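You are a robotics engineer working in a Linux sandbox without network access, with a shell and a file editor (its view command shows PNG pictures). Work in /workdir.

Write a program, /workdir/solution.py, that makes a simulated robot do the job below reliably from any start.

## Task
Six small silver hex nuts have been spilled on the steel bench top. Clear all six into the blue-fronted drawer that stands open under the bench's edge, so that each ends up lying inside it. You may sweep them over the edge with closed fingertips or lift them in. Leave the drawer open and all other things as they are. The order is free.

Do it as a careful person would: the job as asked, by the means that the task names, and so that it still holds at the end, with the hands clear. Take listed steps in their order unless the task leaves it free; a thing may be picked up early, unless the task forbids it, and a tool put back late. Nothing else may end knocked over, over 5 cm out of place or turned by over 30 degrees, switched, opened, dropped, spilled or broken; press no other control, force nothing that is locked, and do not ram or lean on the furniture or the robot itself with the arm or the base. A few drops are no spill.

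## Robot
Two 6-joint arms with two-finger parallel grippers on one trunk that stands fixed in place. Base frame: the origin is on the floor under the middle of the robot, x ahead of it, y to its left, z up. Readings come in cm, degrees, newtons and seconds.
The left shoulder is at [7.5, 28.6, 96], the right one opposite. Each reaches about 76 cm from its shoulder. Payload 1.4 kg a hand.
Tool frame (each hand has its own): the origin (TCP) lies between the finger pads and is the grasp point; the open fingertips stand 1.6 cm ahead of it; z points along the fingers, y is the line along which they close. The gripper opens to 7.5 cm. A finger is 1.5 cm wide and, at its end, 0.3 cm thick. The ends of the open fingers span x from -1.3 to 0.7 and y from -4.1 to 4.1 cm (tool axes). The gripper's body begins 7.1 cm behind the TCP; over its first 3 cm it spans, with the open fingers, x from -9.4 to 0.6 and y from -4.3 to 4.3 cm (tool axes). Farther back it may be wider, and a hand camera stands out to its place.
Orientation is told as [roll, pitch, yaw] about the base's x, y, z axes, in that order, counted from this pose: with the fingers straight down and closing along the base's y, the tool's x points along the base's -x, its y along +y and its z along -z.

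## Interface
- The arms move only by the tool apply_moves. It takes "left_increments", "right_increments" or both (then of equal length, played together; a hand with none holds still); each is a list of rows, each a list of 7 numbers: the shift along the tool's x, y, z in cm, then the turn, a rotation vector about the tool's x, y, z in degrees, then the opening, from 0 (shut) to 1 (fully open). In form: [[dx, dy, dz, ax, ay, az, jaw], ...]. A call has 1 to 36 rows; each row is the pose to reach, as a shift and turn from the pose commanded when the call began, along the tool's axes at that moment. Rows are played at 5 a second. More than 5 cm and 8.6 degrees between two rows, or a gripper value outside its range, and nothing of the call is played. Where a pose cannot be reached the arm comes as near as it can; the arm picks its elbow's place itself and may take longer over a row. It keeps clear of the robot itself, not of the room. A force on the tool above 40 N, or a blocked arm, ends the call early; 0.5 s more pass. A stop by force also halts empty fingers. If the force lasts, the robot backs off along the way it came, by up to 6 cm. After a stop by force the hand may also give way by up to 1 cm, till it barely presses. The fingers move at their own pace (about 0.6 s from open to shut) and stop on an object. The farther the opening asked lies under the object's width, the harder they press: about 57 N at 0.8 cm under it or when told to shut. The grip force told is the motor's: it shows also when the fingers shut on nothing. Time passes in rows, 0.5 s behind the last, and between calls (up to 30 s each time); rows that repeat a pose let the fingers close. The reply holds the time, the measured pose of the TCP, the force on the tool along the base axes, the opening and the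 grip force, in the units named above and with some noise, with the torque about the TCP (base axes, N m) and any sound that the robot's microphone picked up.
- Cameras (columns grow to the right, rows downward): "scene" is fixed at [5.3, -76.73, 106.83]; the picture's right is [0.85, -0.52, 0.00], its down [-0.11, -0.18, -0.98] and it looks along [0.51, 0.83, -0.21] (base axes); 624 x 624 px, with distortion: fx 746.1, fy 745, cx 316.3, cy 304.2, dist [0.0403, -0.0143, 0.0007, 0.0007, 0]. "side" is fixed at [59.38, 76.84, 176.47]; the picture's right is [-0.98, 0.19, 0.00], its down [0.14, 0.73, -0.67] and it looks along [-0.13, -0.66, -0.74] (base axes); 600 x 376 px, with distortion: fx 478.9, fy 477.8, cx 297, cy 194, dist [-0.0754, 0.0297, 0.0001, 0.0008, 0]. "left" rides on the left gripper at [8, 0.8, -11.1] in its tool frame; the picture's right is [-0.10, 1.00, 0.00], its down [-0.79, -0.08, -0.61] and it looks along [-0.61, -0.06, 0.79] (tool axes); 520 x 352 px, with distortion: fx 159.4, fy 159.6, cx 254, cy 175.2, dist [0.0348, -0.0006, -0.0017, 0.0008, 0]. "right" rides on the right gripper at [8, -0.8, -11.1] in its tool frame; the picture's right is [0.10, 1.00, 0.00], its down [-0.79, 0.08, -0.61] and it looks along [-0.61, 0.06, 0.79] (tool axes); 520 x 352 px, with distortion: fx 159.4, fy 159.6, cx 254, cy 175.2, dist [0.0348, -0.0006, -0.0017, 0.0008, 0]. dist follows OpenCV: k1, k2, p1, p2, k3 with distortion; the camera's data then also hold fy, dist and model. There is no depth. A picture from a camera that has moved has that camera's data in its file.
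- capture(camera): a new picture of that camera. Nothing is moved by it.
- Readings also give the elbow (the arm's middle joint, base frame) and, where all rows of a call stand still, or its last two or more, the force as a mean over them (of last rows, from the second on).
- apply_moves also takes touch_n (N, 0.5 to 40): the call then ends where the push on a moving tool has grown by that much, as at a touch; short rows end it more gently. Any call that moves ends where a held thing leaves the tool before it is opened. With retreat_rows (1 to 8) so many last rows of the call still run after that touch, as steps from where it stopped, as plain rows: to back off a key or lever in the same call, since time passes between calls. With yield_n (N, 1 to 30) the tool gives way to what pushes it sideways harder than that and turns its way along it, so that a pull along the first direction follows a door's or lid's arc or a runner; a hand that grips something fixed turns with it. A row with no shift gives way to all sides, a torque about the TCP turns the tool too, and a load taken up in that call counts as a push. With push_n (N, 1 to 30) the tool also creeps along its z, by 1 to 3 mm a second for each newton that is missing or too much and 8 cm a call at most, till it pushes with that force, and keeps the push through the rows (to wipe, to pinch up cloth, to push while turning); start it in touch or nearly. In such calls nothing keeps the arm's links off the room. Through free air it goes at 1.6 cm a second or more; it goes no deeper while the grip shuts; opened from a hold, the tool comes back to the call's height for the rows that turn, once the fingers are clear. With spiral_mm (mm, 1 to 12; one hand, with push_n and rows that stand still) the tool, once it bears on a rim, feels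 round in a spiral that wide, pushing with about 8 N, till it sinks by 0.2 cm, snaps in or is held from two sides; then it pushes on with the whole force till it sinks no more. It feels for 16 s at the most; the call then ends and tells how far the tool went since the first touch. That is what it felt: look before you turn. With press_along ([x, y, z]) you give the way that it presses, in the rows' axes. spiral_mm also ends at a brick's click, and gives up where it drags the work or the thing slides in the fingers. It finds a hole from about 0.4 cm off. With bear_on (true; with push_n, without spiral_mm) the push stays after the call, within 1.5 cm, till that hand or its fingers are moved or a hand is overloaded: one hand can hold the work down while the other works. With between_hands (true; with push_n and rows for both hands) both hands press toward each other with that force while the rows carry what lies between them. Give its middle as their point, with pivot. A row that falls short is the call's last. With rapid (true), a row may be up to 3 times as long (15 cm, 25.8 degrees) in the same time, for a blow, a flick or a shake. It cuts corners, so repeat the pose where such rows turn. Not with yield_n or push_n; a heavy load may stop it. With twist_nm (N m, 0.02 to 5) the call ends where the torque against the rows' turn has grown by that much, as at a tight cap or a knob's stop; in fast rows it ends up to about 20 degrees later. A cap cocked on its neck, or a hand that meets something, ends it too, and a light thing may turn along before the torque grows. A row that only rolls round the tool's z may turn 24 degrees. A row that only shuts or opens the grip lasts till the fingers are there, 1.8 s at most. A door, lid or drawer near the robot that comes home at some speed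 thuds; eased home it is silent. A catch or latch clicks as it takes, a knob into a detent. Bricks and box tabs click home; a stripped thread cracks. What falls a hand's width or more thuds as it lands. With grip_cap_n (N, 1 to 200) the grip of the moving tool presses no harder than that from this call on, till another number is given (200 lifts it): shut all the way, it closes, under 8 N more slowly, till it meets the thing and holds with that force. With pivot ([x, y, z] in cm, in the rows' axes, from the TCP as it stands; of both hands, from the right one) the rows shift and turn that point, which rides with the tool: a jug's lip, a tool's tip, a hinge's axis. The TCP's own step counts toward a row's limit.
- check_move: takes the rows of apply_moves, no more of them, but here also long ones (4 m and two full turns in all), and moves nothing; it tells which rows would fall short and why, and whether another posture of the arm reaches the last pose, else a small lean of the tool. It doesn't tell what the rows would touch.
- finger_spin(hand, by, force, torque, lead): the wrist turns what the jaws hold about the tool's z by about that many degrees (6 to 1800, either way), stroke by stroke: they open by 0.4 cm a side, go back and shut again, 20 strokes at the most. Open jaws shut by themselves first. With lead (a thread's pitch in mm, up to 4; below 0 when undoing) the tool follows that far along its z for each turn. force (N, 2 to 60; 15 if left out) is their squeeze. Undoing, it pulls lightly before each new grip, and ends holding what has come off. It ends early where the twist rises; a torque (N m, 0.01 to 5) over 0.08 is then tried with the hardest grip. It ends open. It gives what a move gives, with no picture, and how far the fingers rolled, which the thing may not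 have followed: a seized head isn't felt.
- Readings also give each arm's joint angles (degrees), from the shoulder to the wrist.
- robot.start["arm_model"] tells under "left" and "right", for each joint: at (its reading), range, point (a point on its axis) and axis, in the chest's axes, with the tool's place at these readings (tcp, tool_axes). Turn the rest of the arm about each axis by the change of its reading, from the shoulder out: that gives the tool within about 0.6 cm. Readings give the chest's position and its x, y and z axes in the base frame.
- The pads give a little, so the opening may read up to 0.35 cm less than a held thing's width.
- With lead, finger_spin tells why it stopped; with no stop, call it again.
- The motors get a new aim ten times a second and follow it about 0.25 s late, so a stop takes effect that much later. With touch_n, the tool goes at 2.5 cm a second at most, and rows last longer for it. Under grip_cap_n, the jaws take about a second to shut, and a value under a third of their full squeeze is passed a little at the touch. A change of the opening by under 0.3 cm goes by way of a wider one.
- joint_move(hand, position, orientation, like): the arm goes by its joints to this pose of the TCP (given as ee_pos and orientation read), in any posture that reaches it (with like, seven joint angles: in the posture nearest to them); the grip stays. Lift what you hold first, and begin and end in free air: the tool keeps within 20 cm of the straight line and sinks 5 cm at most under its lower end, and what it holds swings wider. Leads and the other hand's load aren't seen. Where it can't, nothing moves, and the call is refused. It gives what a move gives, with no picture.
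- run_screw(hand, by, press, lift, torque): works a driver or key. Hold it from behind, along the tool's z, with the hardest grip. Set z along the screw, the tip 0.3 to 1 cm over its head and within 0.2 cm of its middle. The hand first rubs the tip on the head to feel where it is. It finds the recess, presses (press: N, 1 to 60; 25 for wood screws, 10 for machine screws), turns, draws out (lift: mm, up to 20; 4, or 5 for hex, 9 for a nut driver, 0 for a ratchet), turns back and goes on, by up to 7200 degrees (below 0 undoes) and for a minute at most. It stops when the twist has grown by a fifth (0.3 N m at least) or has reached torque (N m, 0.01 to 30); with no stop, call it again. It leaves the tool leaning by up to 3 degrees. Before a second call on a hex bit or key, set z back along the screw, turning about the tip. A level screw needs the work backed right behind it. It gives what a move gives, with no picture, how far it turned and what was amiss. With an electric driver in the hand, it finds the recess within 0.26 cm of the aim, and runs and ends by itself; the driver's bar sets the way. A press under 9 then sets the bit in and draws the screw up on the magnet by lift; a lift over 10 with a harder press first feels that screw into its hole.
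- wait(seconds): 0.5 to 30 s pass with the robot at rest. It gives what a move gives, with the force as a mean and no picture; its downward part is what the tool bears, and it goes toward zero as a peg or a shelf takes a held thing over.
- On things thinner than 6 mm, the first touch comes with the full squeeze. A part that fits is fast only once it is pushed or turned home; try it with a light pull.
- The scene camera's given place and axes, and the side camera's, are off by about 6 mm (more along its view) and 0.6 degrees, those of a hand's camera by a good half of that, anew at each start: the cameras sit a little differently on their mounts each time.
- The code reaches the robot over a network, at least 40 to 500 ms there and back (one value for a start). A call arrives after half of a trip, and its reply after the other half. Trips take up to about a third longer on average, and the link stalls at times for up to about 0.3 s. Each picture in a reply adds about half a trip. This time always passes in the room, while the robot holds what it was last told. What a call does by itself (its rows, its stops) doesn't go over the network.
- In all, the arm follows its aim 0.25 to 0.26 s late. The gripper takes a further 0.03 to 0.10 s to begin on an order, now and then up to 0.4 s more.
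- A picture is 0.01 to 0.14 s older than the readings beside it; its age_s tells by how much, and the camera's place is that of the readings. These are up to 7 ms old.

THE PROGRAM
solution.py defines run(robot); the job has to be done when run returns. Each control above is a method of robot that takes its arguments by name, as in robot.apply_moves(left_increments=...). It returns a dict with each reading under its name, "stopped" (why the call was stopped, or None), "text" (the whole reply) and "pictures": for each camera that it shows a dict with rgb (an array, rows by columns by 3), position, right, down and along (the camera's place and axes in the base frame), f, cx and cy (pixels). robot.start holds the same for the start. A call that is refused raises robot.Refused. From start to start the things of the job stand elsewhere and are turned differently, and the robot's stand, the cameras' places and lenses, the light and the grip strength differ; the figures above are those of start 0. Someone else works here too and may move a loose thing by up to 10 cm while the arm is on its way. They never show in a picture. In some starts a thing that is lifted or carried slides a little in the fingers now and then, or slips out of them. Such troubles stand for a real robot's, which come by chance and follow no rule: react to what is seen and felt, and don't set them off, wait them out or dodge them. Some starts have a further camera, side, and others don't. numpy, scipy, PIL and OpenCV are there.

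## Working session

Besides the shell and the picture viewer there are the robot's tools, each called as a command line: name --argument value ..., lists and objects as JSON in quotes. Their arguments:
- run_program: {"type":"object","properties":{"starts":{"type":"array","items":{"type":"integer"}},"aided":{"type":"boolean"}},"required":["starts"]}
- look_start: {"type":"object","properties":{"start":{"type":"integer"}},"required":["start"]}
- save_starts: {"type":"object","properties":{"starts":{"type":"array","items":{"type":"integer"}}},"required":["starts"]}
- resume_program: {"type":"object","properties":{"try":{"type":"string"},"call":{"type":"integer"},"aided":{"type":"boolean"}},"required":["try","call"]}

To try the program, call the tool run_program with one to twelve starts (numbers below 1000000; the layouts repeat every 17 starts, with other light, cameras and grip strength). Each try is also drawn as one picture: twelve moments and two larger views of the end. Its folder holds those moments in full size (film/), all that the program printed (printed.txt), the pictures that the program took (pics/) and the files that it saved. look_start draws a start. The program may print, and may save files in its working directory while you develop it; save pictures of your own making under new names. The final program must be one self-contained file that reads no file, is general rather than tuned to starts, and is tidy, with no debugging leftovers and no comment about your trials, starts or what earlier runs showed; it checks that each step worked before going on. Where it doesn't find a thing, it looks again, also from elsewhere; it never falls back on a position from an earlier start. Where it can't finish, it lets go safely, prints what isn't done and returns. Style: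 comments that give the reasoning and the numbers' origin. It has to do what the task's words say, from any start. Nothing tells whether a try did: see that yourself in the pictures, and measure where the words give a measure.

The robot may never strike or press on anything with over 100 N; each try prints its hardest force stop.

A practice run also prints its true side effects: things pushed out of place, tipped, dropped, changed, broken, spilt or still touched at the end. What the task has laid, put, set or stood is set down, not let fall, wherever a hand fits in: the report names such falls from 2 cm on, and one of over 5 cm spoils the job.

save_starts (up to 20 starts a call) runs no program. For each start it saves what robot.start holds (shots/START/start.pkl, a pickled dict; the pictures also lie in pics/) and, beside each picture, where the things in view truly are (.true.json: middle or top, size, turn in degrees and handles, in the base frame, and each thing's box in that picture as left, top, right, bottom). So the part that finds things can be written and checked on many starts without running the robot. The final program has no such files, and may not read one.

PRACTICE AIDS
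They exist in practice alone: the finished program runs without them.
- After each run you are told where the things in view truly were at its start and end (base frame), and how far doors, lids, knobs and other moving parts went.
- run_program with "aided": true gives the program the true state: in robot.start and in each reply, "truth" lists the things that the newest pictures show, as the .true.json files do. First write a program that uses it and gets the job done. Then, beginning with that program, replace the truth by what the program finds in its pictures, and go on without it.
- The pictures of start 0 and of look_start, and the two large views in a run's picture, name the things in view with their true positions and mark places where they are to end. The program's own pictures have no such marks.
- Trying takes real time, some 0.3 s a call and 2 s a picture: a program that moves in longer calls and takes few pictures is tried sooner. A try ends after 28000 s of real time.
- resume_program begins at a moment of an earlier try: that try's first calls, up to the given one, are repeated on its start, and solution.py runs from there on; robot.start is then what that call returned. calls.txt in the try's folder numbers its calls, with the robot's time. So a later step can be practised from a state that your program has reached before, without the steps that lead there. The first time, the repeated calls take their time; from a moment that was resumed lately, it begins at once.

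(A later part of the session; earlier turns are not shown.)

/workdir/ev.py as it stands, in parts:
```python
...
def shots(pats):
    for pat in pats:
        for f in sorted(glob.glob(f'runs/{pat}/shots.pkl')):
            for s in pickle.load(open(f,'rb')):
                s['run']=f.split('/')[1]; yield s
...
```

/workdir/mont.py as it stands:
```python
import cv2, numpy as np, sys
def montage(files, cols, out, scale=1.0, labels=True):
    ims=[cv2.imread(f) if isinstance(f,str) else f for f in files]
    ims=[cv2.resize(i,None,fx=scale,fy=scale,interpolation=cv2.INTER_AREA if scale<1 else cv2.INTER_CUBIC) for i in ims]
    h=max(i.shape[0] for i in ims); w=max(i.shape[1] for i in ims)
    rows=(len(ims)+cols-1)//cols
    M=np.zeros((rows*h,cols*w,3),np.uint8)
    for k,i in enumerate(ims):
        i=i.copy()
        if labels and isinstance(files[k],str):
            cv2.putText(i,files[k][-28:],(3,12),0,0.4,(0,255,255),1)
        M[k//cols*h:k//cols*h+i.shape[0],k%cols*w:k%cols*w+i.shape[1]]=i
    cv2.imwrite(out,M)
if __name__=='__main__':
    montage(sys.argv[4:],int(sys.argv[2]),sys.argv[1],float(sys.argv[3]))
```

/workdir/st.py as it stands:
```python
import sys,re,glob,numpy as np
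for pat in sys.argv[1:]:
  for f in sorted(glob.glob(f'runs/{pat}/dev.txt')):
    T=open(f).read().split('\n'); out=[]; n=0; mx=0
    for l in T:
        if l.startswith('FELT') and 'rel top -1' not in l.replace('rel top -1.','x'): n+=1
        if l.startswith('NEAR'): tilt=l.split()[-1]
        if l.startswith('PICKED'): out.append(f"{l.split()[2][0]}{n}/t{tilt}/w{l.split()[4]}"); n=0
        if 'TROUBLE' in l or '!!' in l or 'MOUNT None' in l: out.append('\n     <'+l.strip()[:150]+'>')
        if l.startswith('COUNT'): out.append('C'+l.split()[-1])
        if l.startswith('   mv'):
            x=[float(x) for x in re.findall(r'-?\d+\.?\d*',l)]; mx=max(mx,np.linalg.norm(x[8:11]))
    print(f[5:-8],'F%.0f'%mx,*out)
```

View /workdir/runs/013_start102/film.png

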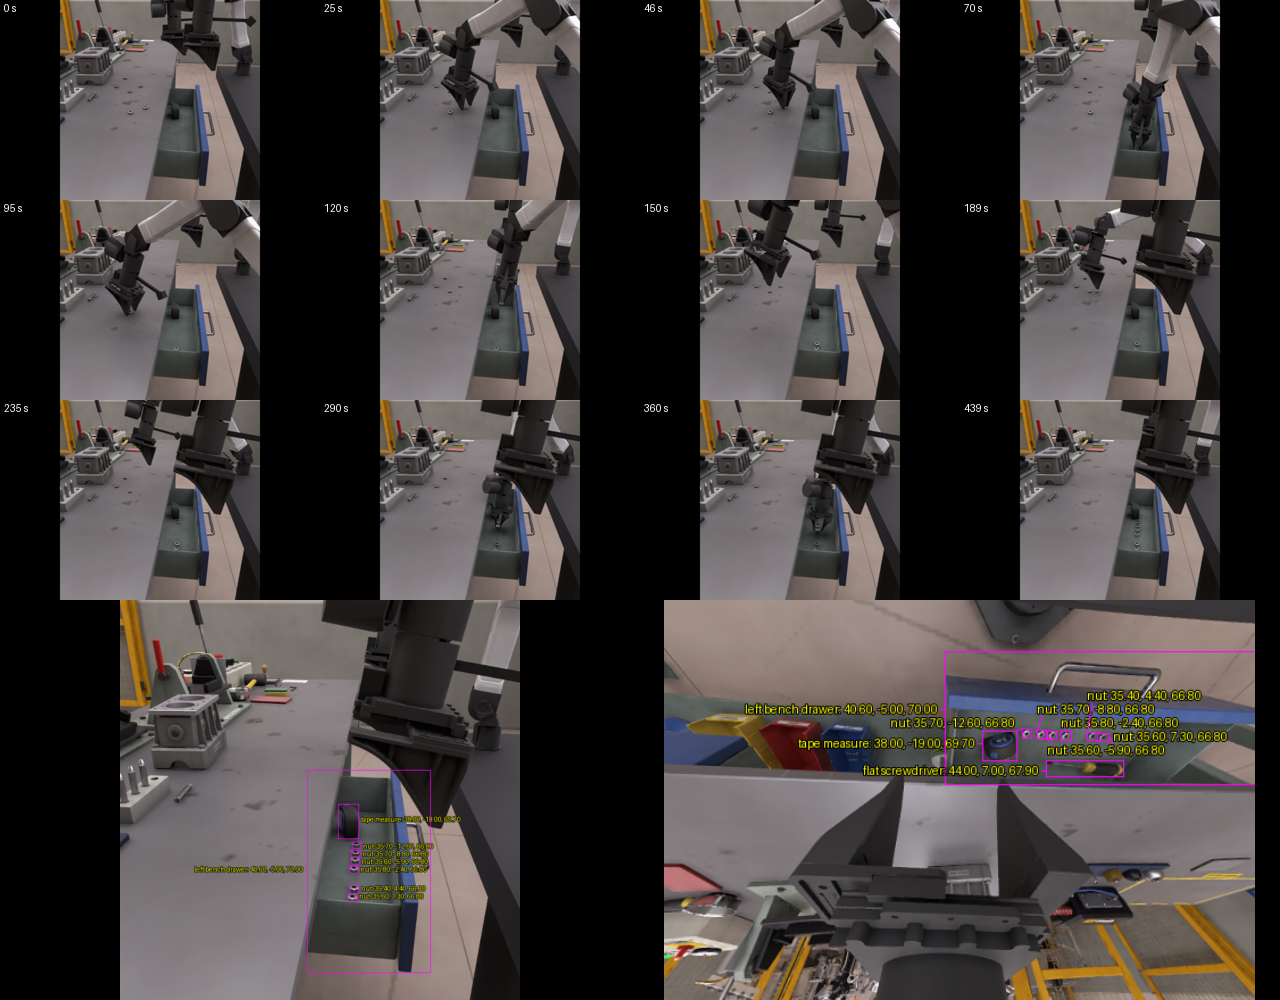

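run_program --starts '[112,113,114,115,117,103,105,106,110,116,118]'

```text
start 112: the program ran to its end; ended at 536 s after 323 calls; force stops 0; side effects: none; picture: runs/014_start112/film.png
truly, at the start (base frame, cm): nut middle [44.8, 5.3, 82.4], turned -158.0 degrees; left bench drawer top [45.0, 5.0, 66.4], turned -90.0 degrees; nut middle [53.6, 0.3, 82.4], turned -18.0 degrees; nut middle [49.6, 10.0, 82.4], turned -60.0 degrees; nut middle [49.1, 15.7, 82.4], turned -156.0 degrees; nut middle [39.4, 19.1, 82.4], turned 121.0 degrees; nut middle [53.6, 19.6, 82.4], turned 19.0 degrees; tape measure middle [33.0, -9.0, 69.7], turned -70.0 degrees; left bench drawer middle [35.6, 5.0, 70.0], slid to 16.0 (shut 0.0, open 38.0); socket middle [44.0, -7.0, 67.8], turned -90.0 degrees; flat screwdriver middle [39.0, 17.0, 67.9], turned -93.0 degrees; pliers middle [47.2, 16.8, 67.2], turned -85.0 degrees; torch middle [54.0, -8.0, 68.6], turned -80.0 degrees; locating pin middle [65.4, 7.5, 82.6], turned -176.0 degrees; locating pin middle [71.0, 19.1, 86.8], turned -90.0 degrees; locating pin middle [71.0, 15.4, 86.8], turned -90.0 degrees
truly, at the end (base frame, cm): nut middle [30.2, 14.1, 66.8], turned 149.0 degrees; left bench drawer top [45.0, 5.0, 66.4], turned -90.0 degrees; nut middle [30.3, 4.3, 66.8], turned -92.0 degrees; nut middle [30.2, 10.6, 66.8], turned -127.0 degrees; nut middle [30.2, 7.3, 66.8], turned 151.0 degrees; nut middle [30.2, 17.6, 66.8], turned 25.0 degrees; nut middle [30.5, 0.4, 66.8], turned -60.0 degrees; flat screwdriver middle [39.0, 17.0, 67.9], turned -93.0 degrees; tape measure middle [32.9, -9.0, 69.7], turned -70.0 degrees; pliers middle [47.2, 16.8, 67.2], turned -85.0 degrees; left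 bench drawer middle [35.5, 5.0, 70.0], slid to 16.03 (shut 0.0, open 38.0); socket middle [44.0, -7.0, 67.8], turned -90.0 degrees
truly, parts that move: left bench drawer slides from 0 (shut) to 380 (open) mm: 160 at the start, 159.9 to 160.3 on the way, 160.3 at the end
Done: 6 nuts were set down in the drawer, and 6 are seen in it.

start 113: the program ran to its end; ended at 416 s after 316 calls; force stops 0; side effects: none; picture: runs/014_start113/film.png
truly, at the start (base frame, cm): nut middle [37.7, -4.4, 82.4], turned -28.0 degrees; nut middle [59.0, -8.5, 82.4], turned -16.0 degrees; nut middle [41.9, -9.3, 82.4], turned -49.0 degrees; nut middle [58.0, 9.4, 82.4], turned 34.0 degrees; nut middle [57.1, 3.9, 82.4], turned 120.0 degrees; nut middle [49.1, 14.2, 82.4], turned -137.0 degrees; tape measure middle [33.0, -14.0, 69.7], turned -70.0 degrees; flat screwdriver middle [39.0, 12.0, 67.9], turned -93.0 degrees; left bench drawer middle [35.6, 0.0, 70.0], slid to 16.0 (shut 0.0, open 38.0); locating pin middle [65.4, 2.5, 82.6], turned -176.0 degrees; locating pin middle [71.0, 14.1, 86.8], turned -90.0 degrees; locating pin middle [71.0, 10.4, 86.8], turned -90.0 degrees; locating pin middle [71.0, 6.6, 86.8], turned -90.0 degrees; pin block middle [71.0, 8.5, 83.7], turned -90.0 degrees; engine block middle [73.0, -21.0, 89.0], turned -86.0 degrees
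truly, at the end (base frame, cm): nut middle [30.4, -7.5, 66.8], turned 29.0 degrees; nut middle [30.5, -1.4, 66.8], turned 49.0 degrees; nut middle [30.8, -4.0, 66.8], turned 16.0 degrees; nut middle [30.3, 6.2, 66.8], turned -28.0 degrees; nut middle [30.6, 9.2, 66.8], turned 56.0 degrees; nut middle [30.1, 12.8, 66.8], turned 173.0 degrees; tape measure middle [33.0, -14.0, 69.7], turned -70.0 degrees; flat screwdriver middle [39.0, 12.0, 67.9], turned -93.0 degrees
truly, parts that move: left bench drawer slides from 0 (shut) to 380 (open) mm: 160 at the start, 159.8 to 160.2 on the way, 160.2 at the end
Done: 6 nuts were set down in the drawer, and 6 are seen in it.

start 114: the program ran to its end; ended at 434 s after 309 calls; force stops 0; side effects: none; picture: runs/014_start114/film.png
truly, at the start (base frame, cm): nut middle [48.2, -4.1, 82.4], turned 133.0 degrees; nut middle [59.4, -7.7, 82.4], turned 88.0 degrees; nut middle [42.8, -6.2, 82.4], turned -153.0 degrees; nut middle [50.0, -14.5, 82.4], turned -23.0 degrees; nut middle [52.7, 9.6, 82.4], turned -27.0 degrees; nut middle [38.8, 7.2, 82.4], turned 103.0 degrees; tape measure middle [33.0, -14.0, 69.7], turned -70.0 degrees; left bench drawer middle [35.6, 0.0, 70.0], slid to 16.0 (shut 0.0, open 38.0); flat screwdriver middle [39.0, 12.0, 67.9], turned -93.0 degrees; locating pin middle [65.4, 2.5, 82.6], turned -176.0 degrees; engine block middle [73.0, -21.0, 89.0], turned -86.0 degrees
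truly, at the end (base frame, cm): nut middle [30.7, -3.9, 66.8], turned -164.0 degrees; nut middle [30.6, 2.1, 66.8], turned 150.0 degrees; nut middle [30.6, -6.9, 66.8], turned -90.0 degrees; nut middle [30.5, -0.5, 66.8], turned 30.0 degrees; nut middle [30.5, 8.9, 66.8], turned -90.0 degrees; nut middle [30.4, 11.8, 66.8], turned 15.0 degrees; tape measure middle [33.0, -14.0, 69.7], turned -70.0 degrees; flat screwdriver middle [39.0, 12.0, 67.9], turned -93.0 degrees
truly, parts that move: left bench drawer slides from 0 (shut) to 380 (open) mm: 160 at the start, 159.9 to 160.2 on the way, 160.2 at the end
Done: 6 nuts were set down in the drawer, and 6 are seen in it.

start 115: the program ran to its end; ended at 504 s after 362 calls; force stops 0; side effects: nut was dropped, not set down; nut was let fall 17 cm into its place; picture: runs/014_start115/film.png
truly, at the start (base frame, cm): nut middle [41.3, -15.4, 82.4], turned -69.0 degrees; nut middle [54.4, -5.2, 82.4], turned -38.0 degrees; nut middle [47.9, 2.2, 82.4], turned 71.0 degrees; nut middle [57.5, 13.7, 82.4], turned 115.0 degrees; nut middle [42.7, 21.2, 82.4], turned 67.0 degrees; nut middle [42.6, 16.7, 82.4], turned 117.0 degrees; tape measure middle [33.0, -14.0, 69.7], turned -70.0 degrees; left bench drawer middle [35.6, 0.0, 70.0], slid to 16.0 (shut 0.0, open 38.0); flat screwdriver middle [39.0, 12.0, 67.9], turned -93.0 degrees; locating pin middle [65.4, 2.5, 82.6], turned -176.0 degrees; locating pin middle [71.0, 14.1, 86.8], turned -90.0 degrees; locating pin middle [71.0, 10.4, 86.8], turned -90.0 degrees; 50 mm flat hem roller middle [71.0, 32.3, 84.5], turned -90.0 degrees; locating pin middle [71.0, 6.6, 86.8], turned -90.0 degrees; pin block middle [71.0, 8.5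, 83.7], turned -90.0 degrees; roller rack middle [71.0, 36.0, 84.3], turned -90.0 degrees
truly, at the end (base frame, cm): nut middle [30.5, -7.3, 66.8], turned -3.0 degrees; nut middle [30.5, -4.4, 66.8], turned 28.0 degrees; nut middle [30.6, 9.1, 66.8], turned 30.0 degrees; nut middle [30.6, 6.6, 66.8], turned 33.0 degrees; nut middle [33.5, 12.7, 67.2], turned 76.0 degrees; nut middle [30.1, 12.7, 66.8], turned 30.0 degrees; tape measure middle [32.9, -14.0, 69.7], turned -70.0 degrees; flat screwdriver middle [39.0, 12.0, 67.9], turned -93.0 degrees
truly, parts that move: left bench drawer slides from 0 (shut) to 380 (open) mm: 160 at the start, 159.9 to 160.3 on the way, 160.3 at the end; cradle lock lever turns from 0 (shut) to 80 (open) degrees: 0 at the start, 0 to 0 on the way, 0 at the end
left hand: stopped in row 14 (left hand): the held thing left the tool; the commanded pose is now the measured one
Not done: of 6 nuts, 5 were set down in the drawer and 5 are seen in it.

start 117: the program ran to its end; ended at 433 s after 336 calls; force stops 0; side effects: none; picture: runs/014_start117/film.png
truly, at the start (base frame, cm): nut middle [49.6, -4.2, 82.4], turned -179.0 degrees; left bench drawer top [45.0, 0.0, 66.4], turned -90.0 degrees; nut middle [54.8, -7.5, 82.4], turned -112.0 degrees; nut middle [38.9, -4.7, 82.4], turned 126.0 degrees; nut middle [49.2, -12.2, 82.4], turned -20.0 degrees; nut middle [39.7, 10.4, 82.4], turned 31.0 degrees; nut middle [55.7, 14.3, 82.4], turned -151.0 degrees; left bench drawer middle [35.6, 0.0, 70.0], slid to 16.0 (shut 0.0, open 38.0); flat screwdriver middle [39.0, 12.0, 67.9], turned -93.0 degrees; pliers middle [47.2, 11.8, 67.2], turned -85.0 degrees; locating pin middle [65.4, 2.5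, 82.6], turned -176.0 degrees; tape measure middle [33.0, -14.0, 69.7], turned -70.0 degrees; locating pin middle [71.0, 14.1, 86.8], turned -90.0 degrees; locating pin middle [71.0, 10.4, 86.8], turned -90.0 degrees; locating pin middle [71.0, 6.6, 86.8], turned -90.0 degrees; socket middle [44.0, -12.0, 67.8], turned -90.0 degrees
truly, at the end (base frame, cm): nut middle [30.4, -0.5, 66.8], turned -118.0 degrees; left bench drawer top [45.0, 0.0, 66.4], turned -90.0 degrees; nut middle [30.4, 2.2, 66.8], turned -27.0 degrees; nut middle [30.2, -7.1, 66.8], turned 177.0 degrees; nut middle [30.4, -3.6, 66.8], turned 44.0 degrees; nut middle [30.5, 12.8, 66.8], turned -30.0 degrees; nut middle [30.3, 10.0, 66.8], turned 155.0 degrees; tape measure middle [32.9, -14.0, 69.7], turned -70.0 degrees; flat screwdriver middle [39.0, 12.0, 67.9], turned -93.0 degrees; socket middle [43.9, -12.0, 67.8], turned -90.0 degrees; pliers middle [47.2, 11.8, 67.2], turned -85.0 degrees
truly, parts that move: left bench drawer slides from 0 (shut) to 380 (open) mm: 160 at the start, 159.9 to 160.5 on the way, 160.5 at the end
Done: 6 nuts were set down in the drawer, and 6 are seen in it.

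start 103: the program ran to its end; ended at 379 s after 297 calls; force stops 0; side effects: none; picture: runs/014_start103/film.png
truly, at the start (base frame, cm): nut middle [39.4, 0.1, 82.4], turned 87.0 degrees; nut middle [60.3, -9.6, 82.4], turned 121.0 degrees; nut middle [53.8, 11.8, 82.4], turned 31.0 degrees; nut middle [50.0, -3.1, 82.4], turned -112.0 degrees; nut middle [48.2, 7.6, 82.4], turned -137.0 degrees; nut middle [45.8, 3.2, 82.4], turned -70.0 degrees; tape measure middle [33.0, -14.0, 69.7], turned -70.0 degrees; left bench drawer middle [35.6, 0.0, 70.0], slid to 16.0 (shut 0.0, open 38.0); flat screwdriver middle [39.0, 12.0, 67.9], turned -93.0 degrees; locating pin middle [65.4, 2.5, 82.6], turned -176.0 degrees; locating pin middle [71.0, 14.1, 86.8], turned -90.0 degrees; locating pin middle [71.0, 10.4, 86.8], turned -90.0 degrees; locating pin middle [71.0, 6.6, 86.8], turned -90.0 degrees; pin block middle [71.0, 8.5, 83.7], turned -90.0 degrees
truly, at the end (base frame, cm): nut middle [30.4, 12.0, 66.8], turned 30.0 degrees; nut middle [30.5, -4.3, 66.8], turned -152.0 degrees; nut middle [30.4, 2.0, 66.8], turned -29.0 degrees; nut middle [30.5, -7.7, 66.8], turned -31.0 degrees; nut middle [30.5, 5.5, 66.8], turned 149.0 degrees; nut middle [30.2, 9.1, 66.8], turned -128.0 degrees; tape measure middle [32.9, -14.0, 69.7], turned -70.0 degrees; flat screwdriver middle [39.0, 12.0, 67.9], turned -93.0 degrees
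truly, parts that move: left bench drawer slides from 0 (shut) to 380 (open) mm: 160 at the start, 159.9 to 160.5 on the way, 160.5 at the end
Done: 6 nuts were set down in the drawer, and 6 are seen in it.

start 105: the program ran to its end; ended at 418 s after 279 calls; force stops 0; side effects: none; picture: runs/014_start105/film.png
truly, at the start (base frame, cm): nut middle [47.3, -3.9, 82.4], turned 153.0 degrees; left bench drawer top [45.0, 5.0, 66.4], turned -90.0 degrees; nut middle [54.5, -0.2, 82.4], turned -36.0 degrees; nut middle [38.1, 9.6, 82.4], turned -137.0 degrees; nut middle [49.1, 9.6, 82.4], turned -148.0 degrees; nut middle [48.3, -0.2, 82.4], turned 110.0 degrees; nut middle [55.6, 27.2, 82.4], turned 159.0 degrees; tape measure middle [33.0, -9.0, 69.7], turned -70.0 degrees; left bench drawer middle [35.6, 5.0, 70.0], slid to 16.0 (shut 0.0, open 38.0); socket middle [44.0, -7.0, 67.8], turned -90.0 degrees; flat screwdriver middle [39.0, 17.0, 67.9], turned -93.0 degrees; torch middle [54.0, -8.0, 68.6], turned -80.0 degrees; pliers middle [47.2, 16.8, 67.2], turned -85.0 degrees; locating pin middle [65.4, 7.5, 82.6], turned -176.0 degrees; engine block middle [73.0, -16.0, 89.0], turned -86.0 degrees; locating pin middle [71.0, 15.4, 86.8], turned -90.0 degrees
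truly, at the end (base frame, cm): nut middle [30.5, -2.2, 66.8], turned -150.0 degrees; left bench drawer top [45.0, 5.0, 66.4], turned -90.0 degrees; nut middle [30.6, 8.1, 66.8], turned -88.0 degrees; nut middle [30.4, 17.1, 66.8], turned 160.0 degrees; nut middle [30.6, 10.8, 66.8], turned 150.0 degrees; nut middle [30.6, 14.2, 66.8], turned 92.0 degrees; nut middle [30.5, 4.2, 66.8], turned 92.0 degrees; flat screwdriver middle [39.0, 17.0, 67.9], turned -93.0 degrees; tape measure middle [32.9, -9.0, 69.7], turned -70.0 degrees; pliers middle [47.2, 16.8, 67.2], turned -85.0 degrees; left bench drawer middle [35.5, 5.0, 70.0], slid to 16.05 (shut 0.0, open 38.0); socket middle [44.0, -7.0, 67.8], turned -90.0 degrees
truly, parts that move: left bench drawer slides from 0 (shut) to 380 (open) mm: 160 at the start, 160 to 160.5 on the way, 160.5 at the end
Done: 6 nuts were set down in the drawer, and 6 are seen in it.

start 106: the program ran to its end; ended at 435 s after 333 calls; force stops 0; side effects: none; picture: runs/014_start106/film.png
truly, at the start (base frame, cm): nut middle [56.8, -0.2, 82.4], turned 157.0 degrees; nut middle [61.0, -19.6, 82.4], turned -71.0 degrees; nut middle [37.9, 3.7, 82.4], turned -63.0 degrees; nut middle [54.0, -7.7, 82.4], turned 28.0 degrees; nut middle [47.7, 16.5, 82.4], turned 12.0 degrees; nut middle [50.3, 10.7, 82.4], turned 152.0 degrees; tape measure middle [33.0, -14.0, 69.7], turned -70.0 degrees; left bench drawer middle [35.6, 0.0, 70.0], slid to 16.0 (shut 0.0, open 38.0); flat screwdriver middle [39.0, 12.0, 67.9], turned -93.0 degrees; locating pin middle [65.4, 2.5, 82.6], turned -176.0 degrees; locating pin middle [71.0, 14.1, 86.8], turned -90.0 degrees; locating pin middle [71.0, 10.4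, 86.8], turned -90.0 degrees; locating pin middle [71.0, 6.6, 86.8], turned -90.0 degrees; pin block middle [71.0, 8.5, 83.7], turned -90.0 degrees; engine block middle [73.0, -21.0, 89.0], turned -86.0 degrees
truly, at the end (base frame, cm): nut middle [30.5, 3.5, 66.8], turned 91.0 degrees; nut middle [30.5, -4.9, 66.8], turned 26.0 degrees; nut middle [30.5, 12.6, 66.8], turned -113.0 degrees; nut middle [30.6, -7.4, 66.8], turned 88.0 degrees; nut middle [30.6, 6.1, 66.8], turned -61.0 degrees; nut middle [30.5, 9.5, 66.8], turned 91.0 degrees; tape measure middle [32.9, -14.0, 69.7], turned -70.0 degrees; flat screwdriver middle [39.0, 12.0, 67.9], turned -93.0 degrees
truly, parts that move: left bench drawer slides from 0 (shut) to 380 (open) mm: 160 at the start, 160 to 160.4 on the way, 160.4 at the end
Done: 6 nuts were set down in the drawer, and 6 are seen in it.

start 110: the program ran to its end; ended at 477 s after 289 calls; force stops 0; side effects: none; picture: runs/014_start110/film.png
truly, at the start (base frame, cm): nut middle [39.6, 7.0, 82.4], turned 18.0 degrees; nut middle [60.7, -12.0, 82.4], turned 100.0 degrees; nut middle [57.2, 6.0, 82.4], turned -5.0 degrees; nut middle [52.3, 13.5, 82.4], turned -179.0 degrees; nut middle [42.4, 24.7, 82.4], turned 99.0 degrees; nut middle [53.4, 1.1, 82.4], turned 58.0 degrees; tape measure middle [33.0, -9.0, 69.7], turned -70.0 degrees; left bench drawer middle [35.6, 5.0, 70.0], slid to 16.0 (shut 0.0, open 38.0); flat screwdriver middle [39.0, 17.0, 67.9], turned -93.0 degrees; locating pin middle [65.4, 7.5, 82.6], turned -176.0 degrees; locating pin middle [71.0, 15.4, 86.8], turned -90.0 degrees; locating pin middle [71.0, 11.6, 86.8], turned -90.0 degrees; locating pin middle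 [71.0, 19.1, 86.8], turned -90.0 degrees; pin block middle [71.0, 13.5, 83.7], turned -90.0 degrees
truly, at the end (base frame, cm): nut middle [30.6, 17.6, 66.8], turned -30.0 degrees; nut middle [30.2, -2.5, 66.8], turned 134.0 degrees; nut middle [30.7, 4.6, 66.8], turned -69.0 degrees; nut middle [30.7, 10.9, 66.8], turned 113.0 degrees; nut middle [30.5, 13.8, 66.8], turned 30.0 degrees; nut middle [30.5, 7.7, 66.8], turned 1.0 degrees; flat screwdriver middle [39.0, 17.0, 67.9], turned -93.0 degrees; tape measure middle [33.0, -9.0, 69.7], turned -70.0 degrees; left bench drawer middle [35.6, 5.0, 70.0], slid to 15.98 (shut 0.0, open 38.0)
truly, parts that move: left bench drawer slides from 0 (shut) to 380 (open) mm: 160 at the start, 159.8 to 160 on the way, 159.8 at the end
Done: 6 nuts were set down in the drawer, and 6 are seen in it.

start 116: the program ran to its end; ended at 425 s after 312 calls; force stops 0; side effects: none; picture: runs/014_start116/film.png
truly, at the start (base frame, cm): nut middle [46.5, -20.8, 82.4], turned -11.0 degrees; nut middle [47.6, -14.6, 82.4], turned -123.0 degrees; nut middle [47.9, -0.2, 82.4], turned -29.0 degrees; nut middle [48.5, -9.2, 82.4], turned -119.0 degrees; nut middle [59.4, 17.0, 82.4], turned 163.0 degrees; nut middle [48.4, 8.2, 82.4], turned 175.0 degrees; left bench drawer middle [40.6, 0.0, 70.0], slid to 16.0 (shut 0.0, open 38.0); flat screwdriver middle [44.0, 12.0, 67.9], turned -93.0 degrees; tape measure middle [38.0, -14.0, 69.7], turned -70.0 degrees; locating pin middle [70.4, 2.5, 82.6], turned -176.0 degrees
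truly, at the end (base frame, cm): nut middle [35.8, -6.8, 66.8], turned 68.0 degrees; nut middle [35.6, -3.8, 66.8], turned -53.0 degrees; nut middle [35.4, 12.1, 66.8], turned -89.0 degrees; nut middle [36.1, -0.2, 66.8], turned -55.0 degrees; nut middle [35.4, 5.9, 66.8], turned 70.0 degrees; nut middle [35.7, 8.4, 66.8], turned 109.0 degrees; tape measure middle [37.9, -14.0, 69.7], turned -70.0 degrees; flat screwdriver middle [44.0, 12.0, 67.9], turned -93.0 degrees; socket middle [49.0, -12.0, 67.8], turned -90.0 degrees
truly, parts that move: left bench drawer slides from 0 (shut) to 380 (open) mm: 160 at the start, 160 to 160.3 on the way, 160.3 at the end
Done: 6 nuts were set down in the drawer, and 6 are seen in it.

start 118: the program ran to its end; ended at 435 s after 317 calls; force stops 0; side effects: none; picture: runs/014_start118/film.png
truly, at the start (base frame, cm): nut middle [53.4, 6.5, 82.4], turned -26.0 degrees; nut middle [62.7, -12.4, 82.4], turned 155.0 degrees; nut middle [47.2, 15.2, 82.4], turned -156.0 degrees; nut middle [55.7, -8.0, 82.4], turned 76.0 degrees; nut middle [38.1, 12.4, 82.4], turned 37.0 degrees; nut middle [55.1, 24.2, 82.4], turned 73.0 degrees; tape measure middle [33.0, -9.0, 69.7], turned -70.0 degrees; left bench drawer middle [35.6, 5.0, 70.0], slid to 16.0 (shut 0.0, open 38.0); flat screwdriver middle [39.0, 17.0, 67.9], turned -93.0 degrees; locating pin middle [65.4, 7.5, 82.6], turned -176.0 degrees; locating pin middle [71.0, 15.4, 86.8], turned -90.0 degrees; locating pin middle [71.0, 11.6, 86.8], turned -90.0 degrees; locating pin middle [71.0, 19.1, 86.8], turned -90.0 degrees; pin block middle [71.0, 13.5, 83.7], turned -90.0 degrees
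truly, at the end (base frame, cm): nut middle [30.4, 10.5, 66.8], turned -89.0 degrees; nut middle [30.4, 0.5, 66.8], turned 29.0 degrees; nut middle [30.2, 13.7, 66.8], turned 139.0 degrees; nut middle [30.4, -2.3, 66.8], turned 147.0 degrees; nut middle [30.0, 17.3, 66.8], turned -29.0 degrees; nut middle [30.4, 7.1, 66.8], turned -14.0 degrees; flat screwdriver middle [39.0, 17.0, 67.9], turned -93.0 degrees; tape measure middle [32.9, -9.0, 69.7], turned -70.0 degrees; left bench drawer middle [35.5, 5.0, 70.0], slid to 16.04 (shut 0.0, open 38.0)
truly, parts that move: left bench drawer slides from 0 (shut) to 380 (open) mm: 160 at the start, 159.9 to 160.4 on the way, 160.4 at the end
right hand: the fingers did not shut on a nut
Done: 6 nuts were set down in the drawer, and 6 are seen in it.
```

```bash
cd /workdir; python3 st.py '014*'
```

```text
014_start103 F12 
     <MOUNT None> l2/t16/w1.51 l1/t15/w1.73 l1/t16/w1.51 l1/t20/w1.51 C4 r1/t20/w1.51 r2/t36/w1.51 C6
014_start105 F13 l1/t16/w1.66 l1/t24/w1.56 l1/t16/w1.52 l1/t34/w1.52 l1/t18/w1.6 C5 r2/t16/w1.52 C6
014_start106 F14 l2/t16/w1.72 l1/t16/w1.52 l2/t16/w1.75 l2/t36/w1.52 C4 r2/t24/w1.52 r2/t38/w1.52 C6
014_start110 F16 l1/t16/w1.52 l1/t16/w1.52 l1/t30/w1.74 l1/t32/w1.74 l1/t34/w1.72 C5 r2/t42/w1.69 C6
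014_start112 F16 l2/t15/w1.67 l1/t16/w1.51 l2/t16/w1.73 l1/t16/w1.51 l2/t31/w1.54 l2/t18/w1.76 C6 C6
014_start113 F14 l1/t16/w1.73 l2/t32/w1.73 l1/t32/w1.51 C3 r2/t16/w1.51 r1/t16/w1.68 r2/t34/w1.73 C6
014_start114 F18 l1/t16/w1.69 l1/t20/w1.52 C2 r2/t16/w1.52 r2/t16/w1.69 r1/t16/w1.52 r2/t38/w1.52 C6
014_start115 F14 l1/t16/w1.5 l1/t16/w1.69 
     <!! 67 stopped in row 14 (left hand): the held thing left the tool; the commanded pose is now the measured one ['heard: thud']> 
     <set_down TROUBLE 67 stopped in row 14 (left hand): the held thing left the tool; the commanded pose is now the measured one> l1/t18/w1.52 l2/t30/w1.52 C3 r2/t15/w1.75 r1/t28/w1.5 C5 C5 C5 C5 C5 C5 C5
014_start116 F11 l2/t22/w1.5 l1/t16/w1.7 l2/t36/w1.73 C3 r2/t16/w1.73 r1/t16/w1.73 r1/t16/w1.73 C6
014_start117 F12 l2/t16/w1.51 l2/t24/w1.52 C2 r2/t16/w1.74 r1/t16/w1.69 r2/t20/w1.74 r2/t26/w1.51 C6
014_start118 F12 l2/t16/w1.52 l1/t16/w1.67 l1/t24/w1.52 l2/t18/w1.71 C4 r1/t28/w1.52 
     <pick TROUBLE 271 the fingers did not shut on a nut> r2/t42/w1.52 C6
```

```bash
cd /workdir && awk '/^SURVEY 5/,/^SURVEY 7/' runs/014_start115/dev.txt | cut -c1-170; sed -n 64,69p runs/014_start115/calls.txt | cut -c1-400; echo; grep -n -B3 -A3 'left the tool' runs/006_start0/dev.txt | cut -c1-200; sed -n 187,192p runs/006_start0/calls.txt | cut -c1-300; grep -l 'left the tool' runs/*/dev.txt runs/*/printed.txt; awk '/^SURVEY 2[2-4]/,/^PICKED 3/' runs/014_start118/dev.txt | grep -v '^   mv'
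```

```text
SURVEY 52 left [[43.3, 21.1], [48.6, 2.1], [58.6, 13.7], [55.2, -5.2]]
   mv 53 l 74.8 aim [41.34 21.56 86.47] lag [-0.14  0.22 -0.38] F [4.5, -2.6, -0.5] w 4.2
NEAR 54 left top 81.97 1 [43.18 21.  ] off [ 1.76 -0.3 ] tilt 14
   mv 55 l 76.7 aim [42.69 20.93 83.77] lag [-0.37  0.35  0.05] F [-4.4, 0.8, -0.4] w 4.2
   mv 56 l 78.0 aim [42.69 20.93 83.26] lag [0.01 0.19 0.38] F [-1.6, 0.8, 1.1] w 4.2
   mv 57 l 79.3 aim [42.69 20.93 82.86] lag [0.09 0.14 0.39] F [-0.8, 0.7, 1.2] w 4.2
   mv 58 l 80.5 aim [42.69 20.93 82.46] lag [0.34 0.08 0.5 ] F [-0.1, -0.5, 2.3] w 4.2
   mv 59 l 81.8 aim [42.69 20.93 82.06] lag [0.22 0.15 0.56] F [0.2, 0.4, 1.1] w 4.2
   mv 60 l 83.1 aim [42.69 20.93 81.66] lag [0.27 0.11 0.54] F [-0.6, -0.1, 2.1] w 4.2
   mv 61 l 84.4 aim [42.69 20.93 81.26] lag [0.28 0.14 0.93] F [0.8, -0.7, 3.4] w 4.2
   mv 62 l 85.7 aim [42.69 20.93 80.86] lag [0.28 0.15 1.3 ] F [1.7, -0.3, 6.7] w 4.2
   mv 63 l 86.8 aim [42.69 20.93 81.42] lag [0.27 0.14 0.78] F [2.8, -0.5, 3.4] w 4.2
FELT 63 left [42.96 21.07 82.2 ] rel top 0.23 []
NEAR 64 left top 81.95 1 [43.1  20.79] off [-0.14 -0.24] tilt 16
   mv 65 l 89.0 aim [42.69 20.93 81.42] lag [0.46 0.15 0.79] F [2.0, -0.4, 4.3] w 1.69
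   mv 66 l 90.9 aim [42.69 20.93 85.21] lag [-0.3   0.24 -0.56] F [0.0, 1.0, -3.1] w 1.69
PICKED 66 left w 1.69 tip [42.39 21.17 84.66] []
   !! 67 stopped in row 14 (left hand): the held thing left the tool; the commanded pose is now the measured one ['heard: thud']
set_down TROUBLE 67 stopped in row 14 (left hand): the held thing left the tool; the commanded pose is now the measured one
   mv 68 l 96.0 aim [37.01  8.32 86.98] lag [-0.22  0.16 -0.54] F [0.4, 1.0, -2.2] w 0.0
   mv 69 l 99.5 aim [43.88 13.   93.98] lag [-0.19 -0.23  0.17] F [-6.5, 3.0, -3.3] w 7.5
   mv 71 l 101.5 aim [54.88 13.   89.98] lag [ 0.11 -0.24  0.47] F [-6.2, 2.0, -1.6] w 7.5
SURVEY 72 left [[48.6, 2.1], [58.5, 13.7], [55.2, -5.2]]
64 87.0 s capture
65 89.0 s apply_moves
66 90.9 s apply_moves
67 94.7 s apply_moves
68 96.0 s apply_moves
69 99.5 s apply_moves

203-   mv 188 r 317.4 aim [ 62.32 -26.36  82.35] lag [ 0.3  -0.25  0.86] F [-4.8, 0.0, 1.3] w 1.51
204-   mv 189 r 319.7 aim [ 62.32 -26.36  86.83] lag [-0.3  -0.23 -1.36] F [-1.1, 0.1, -1.8] w 1.51
205-PICKED 189 right w 1.51 tip [ 62.02 -26.6   85.47] [([62.7, -26.8, 84.5], 2)]
206:   !! 190 stopped in row 9 (right hand): the held thing left the tool; the commanded pose is now the measured one []
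207-   mv 190 r 322.3 aim [ 53.27 -17.61  85.75] lag [0. 0. 0.] F [-0.3, 0.7, 0.1] w 0.0
208-   mv 191 r 323.6 aim [ 53.27 -17.61  88.  ] lag [-0.2  -0.08 -1.26] F [-0.3, 0.9, -1.9] w 0.0
209-   mv 192 r 326.0 aim [ 66.94 -14.98  87.79] lag [ 0.17 -0.04  0.57] F [-8.9, -0.7, -1.6] w 4.55
187 315.0 s capture
188 317.4 s apply_moves
189 319.7 s apply_moves
190 322.3 s apply_moves
191 323.6 s apply_moves
192 326.0 s apply_moves
runs/006_start0/dev.txt
runs/014_start115/dev.txt
runs/014_start115/printed.txt
```

View /workdir/runs/014_start115/film.png

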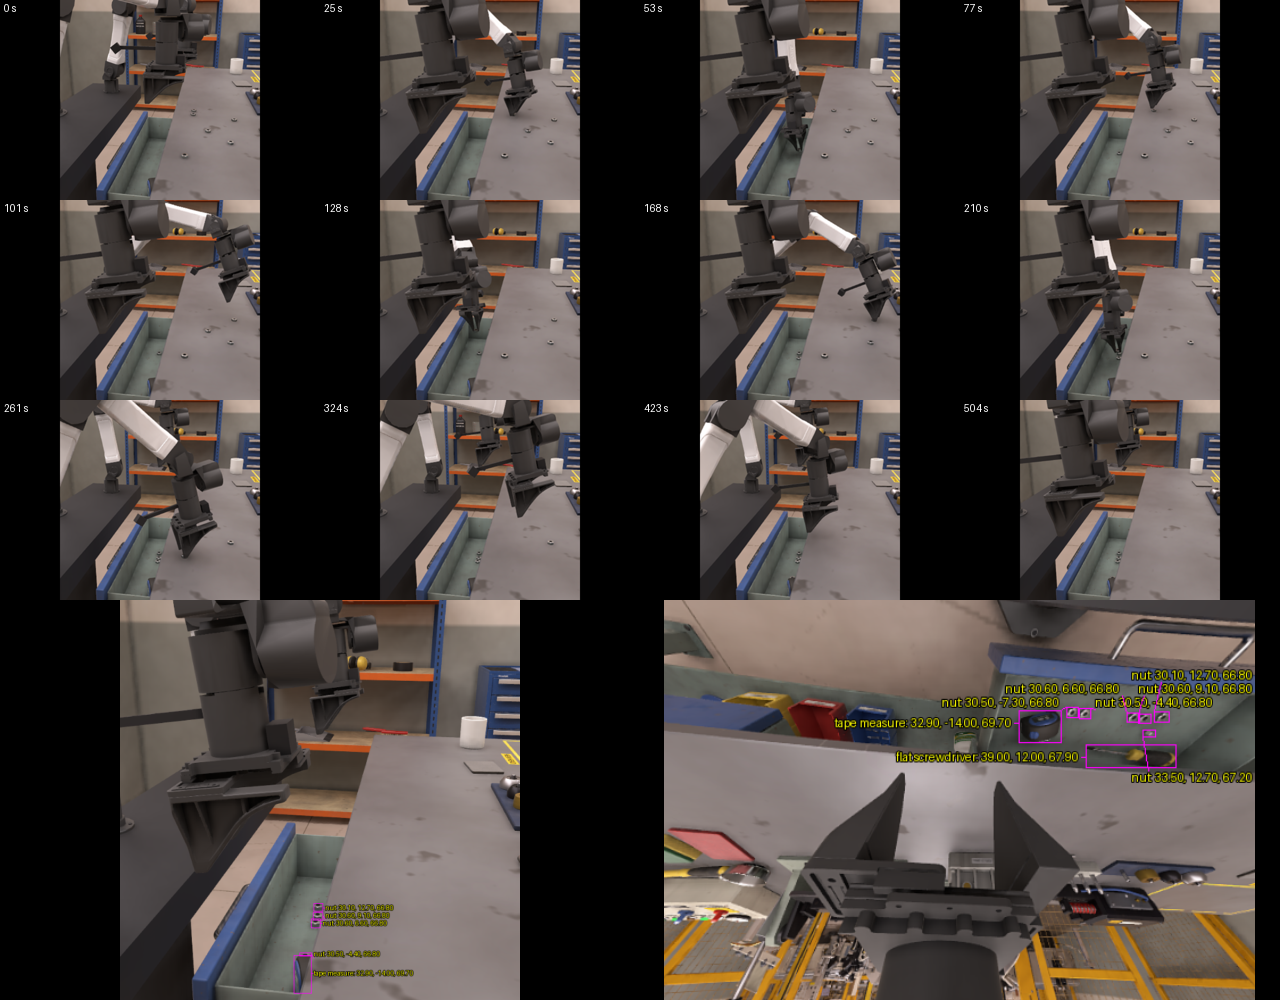

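```bash
cd /workdir && awk '/^PICKED 2[0-9][0-9] right/{c++} c==1' runs/014_start118/dev.txt | sed -n '24,90p' | cut -c1-140; cat > solution.py <<'E'
def run(robot):
    r=robot.capture(camera='left')
    print([t for t in r['truth'] if t['name']=='nut' and t['centre'][2]>83], robot.start['left_ee_pos'], robot.start['left_gripper_width'], robot.start['left_grip_force'])
E
```

```text
DONE 251 right
   mv 252 r 344.3 aim [30.88 -1.63 86.8 ] lag [-0.06 -0.23 -0.63] F [-1.3, -0.8, -2.7] w 3.22
   mv 253 r 347.8 aim [ 44.09 -13.    93.8 ] lag [-0.13  0.08  0.18] F [-5.2, -2.4, -2.1] w 7.5
   mv 255 r 349.7 aim [ 55.09 -13.    89.8 ] lag [-0.53  0.33  0.17] F [-6.9, -2.5, -0.6] w 7.5
SURVEY 256 right [[63.5, -12.7]]
   mv 257 r 351.6 aim [ 61.5  -12.59  86.45] lag [ 0.11 -0.12  0.88] F [-0.7, -1.4, 1.4] w 4.19
NEAR 258 right top 81.95 1 [ 63.69 -12.  ] off [1.98 0.82] tilt 45
   mv 259 r 353.7 aim [ 63.21 -11.86  83.75] lag [-0.3  -0.23  0.2 ] F [-5.6, -3.3, 0.4] w 4.19
   mv 261 r 355.2 aim [ 63.21 -11.86  83.24] lag [-0.07 -0.13  0.59] F [-4.2, -2.3, 1.2] w 4.19
   mv 262 r 356.4 aim [ 63.21 -11.86  82.84] lag [ 0.1  -0.05  0.82] F [-1.2, -0.7, 1.5] w 4.19
   mv 263 r 357.7 aim [ 63.21 -11.86  82.44] lag [0.25 0.01 0.86] F [0.2, -0.9, 1.9] w 4.19
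   mv 264 r 359.0 aim [ 63.21 -11.86  82.04] lag [0.2  0.01 0.92] F [-0.7, 0.4, 1.4] w 4.19
   mv 265 r 360.2 aim [ 63.21 -11.86  81.64] lag [ 0.18 -0.01  0.95] F [0.4, -0.2, 2.2] w 4.19
   mv 266 r 361.5 aim [ 63.21 -11.86  81.24] lag [ 0.21 -0.01  1.18] F [-1.3, -0.2, 3.1] w 4.19
   mv 267 r 362.7 aim [ 63.21 -11.86  80.84] lag [ 0.23 -0.03  1.55] F [-1.4, 0.4, 4.8] w 4.19
   mv 268 r 364.0 aim [ 63.21 -11.86  80.44] lag [ 0.26 -0.07  1.93] F [-0.5, 0.5, 5.7] w 4.19
   mv 269 r 365.2 aim [ 63.21 -11.86  81.  ] lag [ 0.27 -0.13  1.4 ] F [-4.2, 0.0, 3.3] w 4.19
FELT 269 right [ 63.48 -11.98  82.39] rel top 0.60 []
   mv 270 r 367.2 aim [ 63.21 -11.86  81.  ] lag [0.83 0.06 1.72] F [-0.2, -0.8, 1.9] w 0.0
   mv 271 r 369.1 aim [ 63.21 -11.86  81.  ] lag [0.72 0.07 1.42] F [-0.5, 0.2, 2.1] w 3.19
pick TROUBLE 271 the fingers did not shut on a nut
   mv 272 r 370.8 aim [ 63.21 -11.86  86.8 ] lag [-0.16 -0.25 -1.24] F [0.2, -1.3, -2.7] w 3.19
   mv 273 r 373.0 aim [ 44.09 -13.    93.8 ] lag [ 0.4  -0.19 -0.42] F [4.9, 1.8, 1.2] w 7.5
   mv 275 r 374.9 aim [ 55.09 -13.    89.8 ] lag [-0.36  0.16  0.3 ] F [-4.8, -0.2, -0.4] w 7.5
SURVEY 276 right [[62.0, -11.1]]
   mv 277 r 376.7 aim [ 60.01 -11.4   86.45] lag [ 0.08 -0.19  0.67] F [-1.5, -2.4, 0.5] w 4.19
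NEAR 278 right top 81.95 1 [ 62.09 -10.8 ] off [1.99 0.5 ] tilt 42
   mv 279 r 378.8 aim [ 61.61 -10.66  83.75] lag [-0.29 -0.23  0.21] F [-5.9, -1.6, 0.1] w 4.19
   mv 281 r 380.2 aim [ 61.61 -10.66  83.24] lag [ 0.   -0.1   0.69] F [-1.9, -1.5, 1.1] w 4.19
   mv 282 r 381.5 aim [ 61.61 -10.66  82.84] lag [ 0.12 -0.04  0.77] F [0.7, -1.0, 1.8] w 4.19
   mv 283 r 382.8 aim [ 61.61 -10.66  82.44] lag [ 0.2  -0.01  0.93] F [1.5, 0.1, 2.4] w 4.19
   mv 284 r 384.0 aim [ 61.61 -10.66  82.04] lag [0.2  0.01 0.93] F [1.1, -0.1, 1.6] w 4.19
   mv 285 r 385.3 aim [ 61.61 -10.66  81.64] lag [ 0.17 -0.01  0.9 ] F [0.1, -0.7, 2.0] w 4.19
   mv 286 r 386.5 aim [ 61.61 -10.66  81.24] lag [0.24 0.01 1.13] F [-0.6, 0.2, 4.4] w 4.19
   mv 287 r 387.8 aim [ 61.61 -10.66  80.84] lag [0.24 0.01 1.5 ] F [0.6, 0.6, 4.6] w 4.19
   mv 288 r 389.0 aim [ 61.61 -10.66  80.44] lag [ 0.25 -0.02  1.86] F [-0.4, 1.2, 5.4] w 4.19
   mv 289 r 390.3 aim [ 61.61 -10.66  80.04] lag [ 0.28 -0.05  2.23] F [-0.7, 0.3, 7.6] w 4.19
   mv 290 r 391.4 aim [ 61.61 -10.66  80.88] lag [ 0.28 -0.07  1.43] F [-0.1, 0.4, 4.5] w 4.19
FELT 290 right [ 61.89 -10.73  82.31] rel top 0.51 []
NEAR 290 right top 82.06 1 [ 62.01 -10.74] off [ 0.02 -0.02] tilt 42
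   mv 291 r 393.2 aim [ 61.61 -10.66  80.88] lag [ 0.44 -0.03  1.46] F [-1.6, -0.6, 2.4] w 1.52
   mv 292 r 395.3 aim [ 61.61 -10.66  85.34] lag [-0.31 -0.27 -1.29] F [-0.1, -0.3, -2.2] w 1.52
```

resume_program --try "runs/014_start115" --call 66 --aided true

```text
start 115: the program ran to its end; ended at 91 s after 1 calls; force stops 0; side effects: none; picture: runs/015_start115/film.png
truly, at the start (base frame, cm): nut middle [41.3, -15.4, 82.4], turned -69.0 degrees; nut middle [54.4, -5.2, 82.4], turned -38.0 degrees; nut middle [47.9, 2.2, 82.4], turned 71.0 degrees; nut middle [57.5, 13.7, 82.4], turned 115.0 degrees; nut middle [42.7, 21.2, 82.4], turned 67.0 degrees; nut middle [42.6, 16.7, 82.4], turned 117.0 degrees; tape measure middle [33.0, -14.0, 69.7], turned -70.0 degrees; left bench drawer middle [35.6, 0.0, 70.0], slid to 16.0 (shut 0.0, open 38.0); flat screwdriver middle [39.0, 12.0, 67.9], turned -93.0 degrees; locating pin middle [65.4, 2.5, 82.6], turned -176.0 degrees; locating pin middle [71.0, 14.1, 86.8], turned -90.0 degrees; locating pin middle [71.0, 10.4, 86.8], turned -90.0 degrees; 50 mm flat hem roller middle [71.0, 32.3, 84.5], turned -90.0 degrees; locating pin middle [71.0, 6.6, 86.8], turned -90.0 degrees; pin block middle [71.0, 8.5, 83.7], turned -90.0 degrees; roller rack middle [71.0, 36.0, 84.3], turned -90.0 degrees
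truly, at the end (base frame, cm): nut middle [41.3, -15.4, 82.4], turned -69.0 degrees; nut middle [54.4, -5.2, 82.4], turned -38.0 degrees; nut middle [47.9, 2.2, 82.4], turned 71.0 degrees; nut middle [57.5, 13.7, 82.4], turned 115.0 degrees; nut middle [42.0, 21.6, 84.8], turned 65.0 degrees; nut middle [30.1, 12.7, 66.8], turned 30.0 degrees; flat screwdriver middle [39.0, 12.0, 67.9], turned -93.0 degrees; left bench drawer middle [35.5, 0.0, 70.0], slid to 16.0 (shut 0.0, open 38.0); locating pin middle [71.0, 14.1, 86.8], turned -90.0 degrees; locating pin middle [65.4, 2.5, 82.6], turned -176.0 degrees; 50 mm flat hem roller middle [71.0, 32.3, 84.5], turned -90.0 degrees; locating pin middle [71.0, 10.4, 86.8], turned -90.0 degrees; pin block middle [71.0, 8.5, 83.7], turned -90.0 degrees; roller rack middle [71.0, 36.0, 84.3], turned -90.0 degrees; locating pin middle [71.0, 6.6, 86.8], turned -90.0 degrees; 50 mm bevelled hem roller middle [71.0, 39.7, 84.5], turned -90.0 degrees
truly, parts that move: left bench drawer slides from 0 (shut) to 380 (open) mm: 160 at the start, 159.9 to 160 on the way, 160 at the end
[{'name': 'nut', 'centre': [42.0, 21.6, 84.8], 'size': [1.9, 1.6, 0.8], 'yaw': 65.0, 'tilt': 2, 'foot_top_z': [84.4, 85.2]}] [42.47, 21.16, 86.34] 1.69 52.1
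```

```bash
cd /workdir && cp main.py solution.py; ls runs/015_start115/pics | tail -3; cat > c1.py <<'E'
from ev import *
import glob
ims=[]
p=sorted(glob.glob('runs/015_start115/pics/*left.png'))[-1]
a=cv2.imread(p); ims.append(cv2.resize(a[110:250,170:350],None,fx=3,fy=3,interpolation=cv2.INTER_CUBIC)[::-1,::-1].copy())
for s in shots(['014_start118']):
    if s['n'] in (258,260,278,280):
        a=np.asarray(s['pic']['rgb'])[:,:,::-1]; ims.append(cv2.resize(a[110:250,170:350],None,fx=3,fy=3,interpolation=cv2.INTER_CUBIC)[::-1,::-1].copy()); print(s['n'],s['finds'],s['mount'])
montage(ims,3,'v/a.png')
E
python3 c1.py | cut -c1-400
```

```text
083_left.json
083_left.png
258 [{'place': array([ 47.86, -12.55,  90.83]), 'frame': array([[-0.02,  0.12,  0.99],
       [ 1.  ,  0.06,  0.01],
       [-0.06,  0.99, -0.12]]), 'top': 81.95062771968087, 'xs': (np.float64(50.49193941486711), np.float64(68.09193941486669)), 'ys': (np.float64(-25.69999999999964), np.float64(0.30000000000035953)), 'nuts': [array([ 63.69, -12.  ])]}] [-0.43  0.28  0.41]
260 [{'place': array([ 49.22, -11.95,  87.72]), 'frame': array([[-0.02,  0.14,  0.99],
       [ 1.  ,  0.07,  0.01],
       [-0.07,  0.99, -0.14]]), 'top': np.float64(82.14433028235149), 'xs': (np.float64(59.813339801125856), np.float64(66.81333980112586)), 'ys': (np.float64(-15.514627848056882), np.float64(-8.514627848056882)), 'nuts': []}] [-0.43  0.28  0.41]
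278 [{'place': array([ 46.88, -14.09,  91.53]), 'frame': array([[-0.22,  0.17,  0.96],
       [ 0.97,  0.1 ,  0.2 ],
       [-0.06,  0.98, -0.19]]), 'top': 81.95062771968087, 'xs': (np.float64(48.99193941486709), np.float64(68.09193941486669)), 'ys': (np.float64(-24.099999999999618), np.float64(1.9000000000003823)), 'nuts': [array([ 62.09, -10.8 ])]}] [-0.43  0.28  0.41]
280 [{'place': array([ 48.15, -13.42,  88.62]), 'frame': array([[-0.22,  0.18,  0.96],
       [ 0.97,  0.11,  0.2 ],
       [-0.06,  0.98, -0.2 ]]), 'top': np.float64(82.05587381789434), 'xs': (np.float64(58.409009162733), np.float64(65.409009162733)), 'ys': (np.float64(-14.339897146372815), np.float64(-7.339897146372815)), 'nuts': [array([ 62.01, -10.74])]}] [-0.43  0.28  0.41]
```

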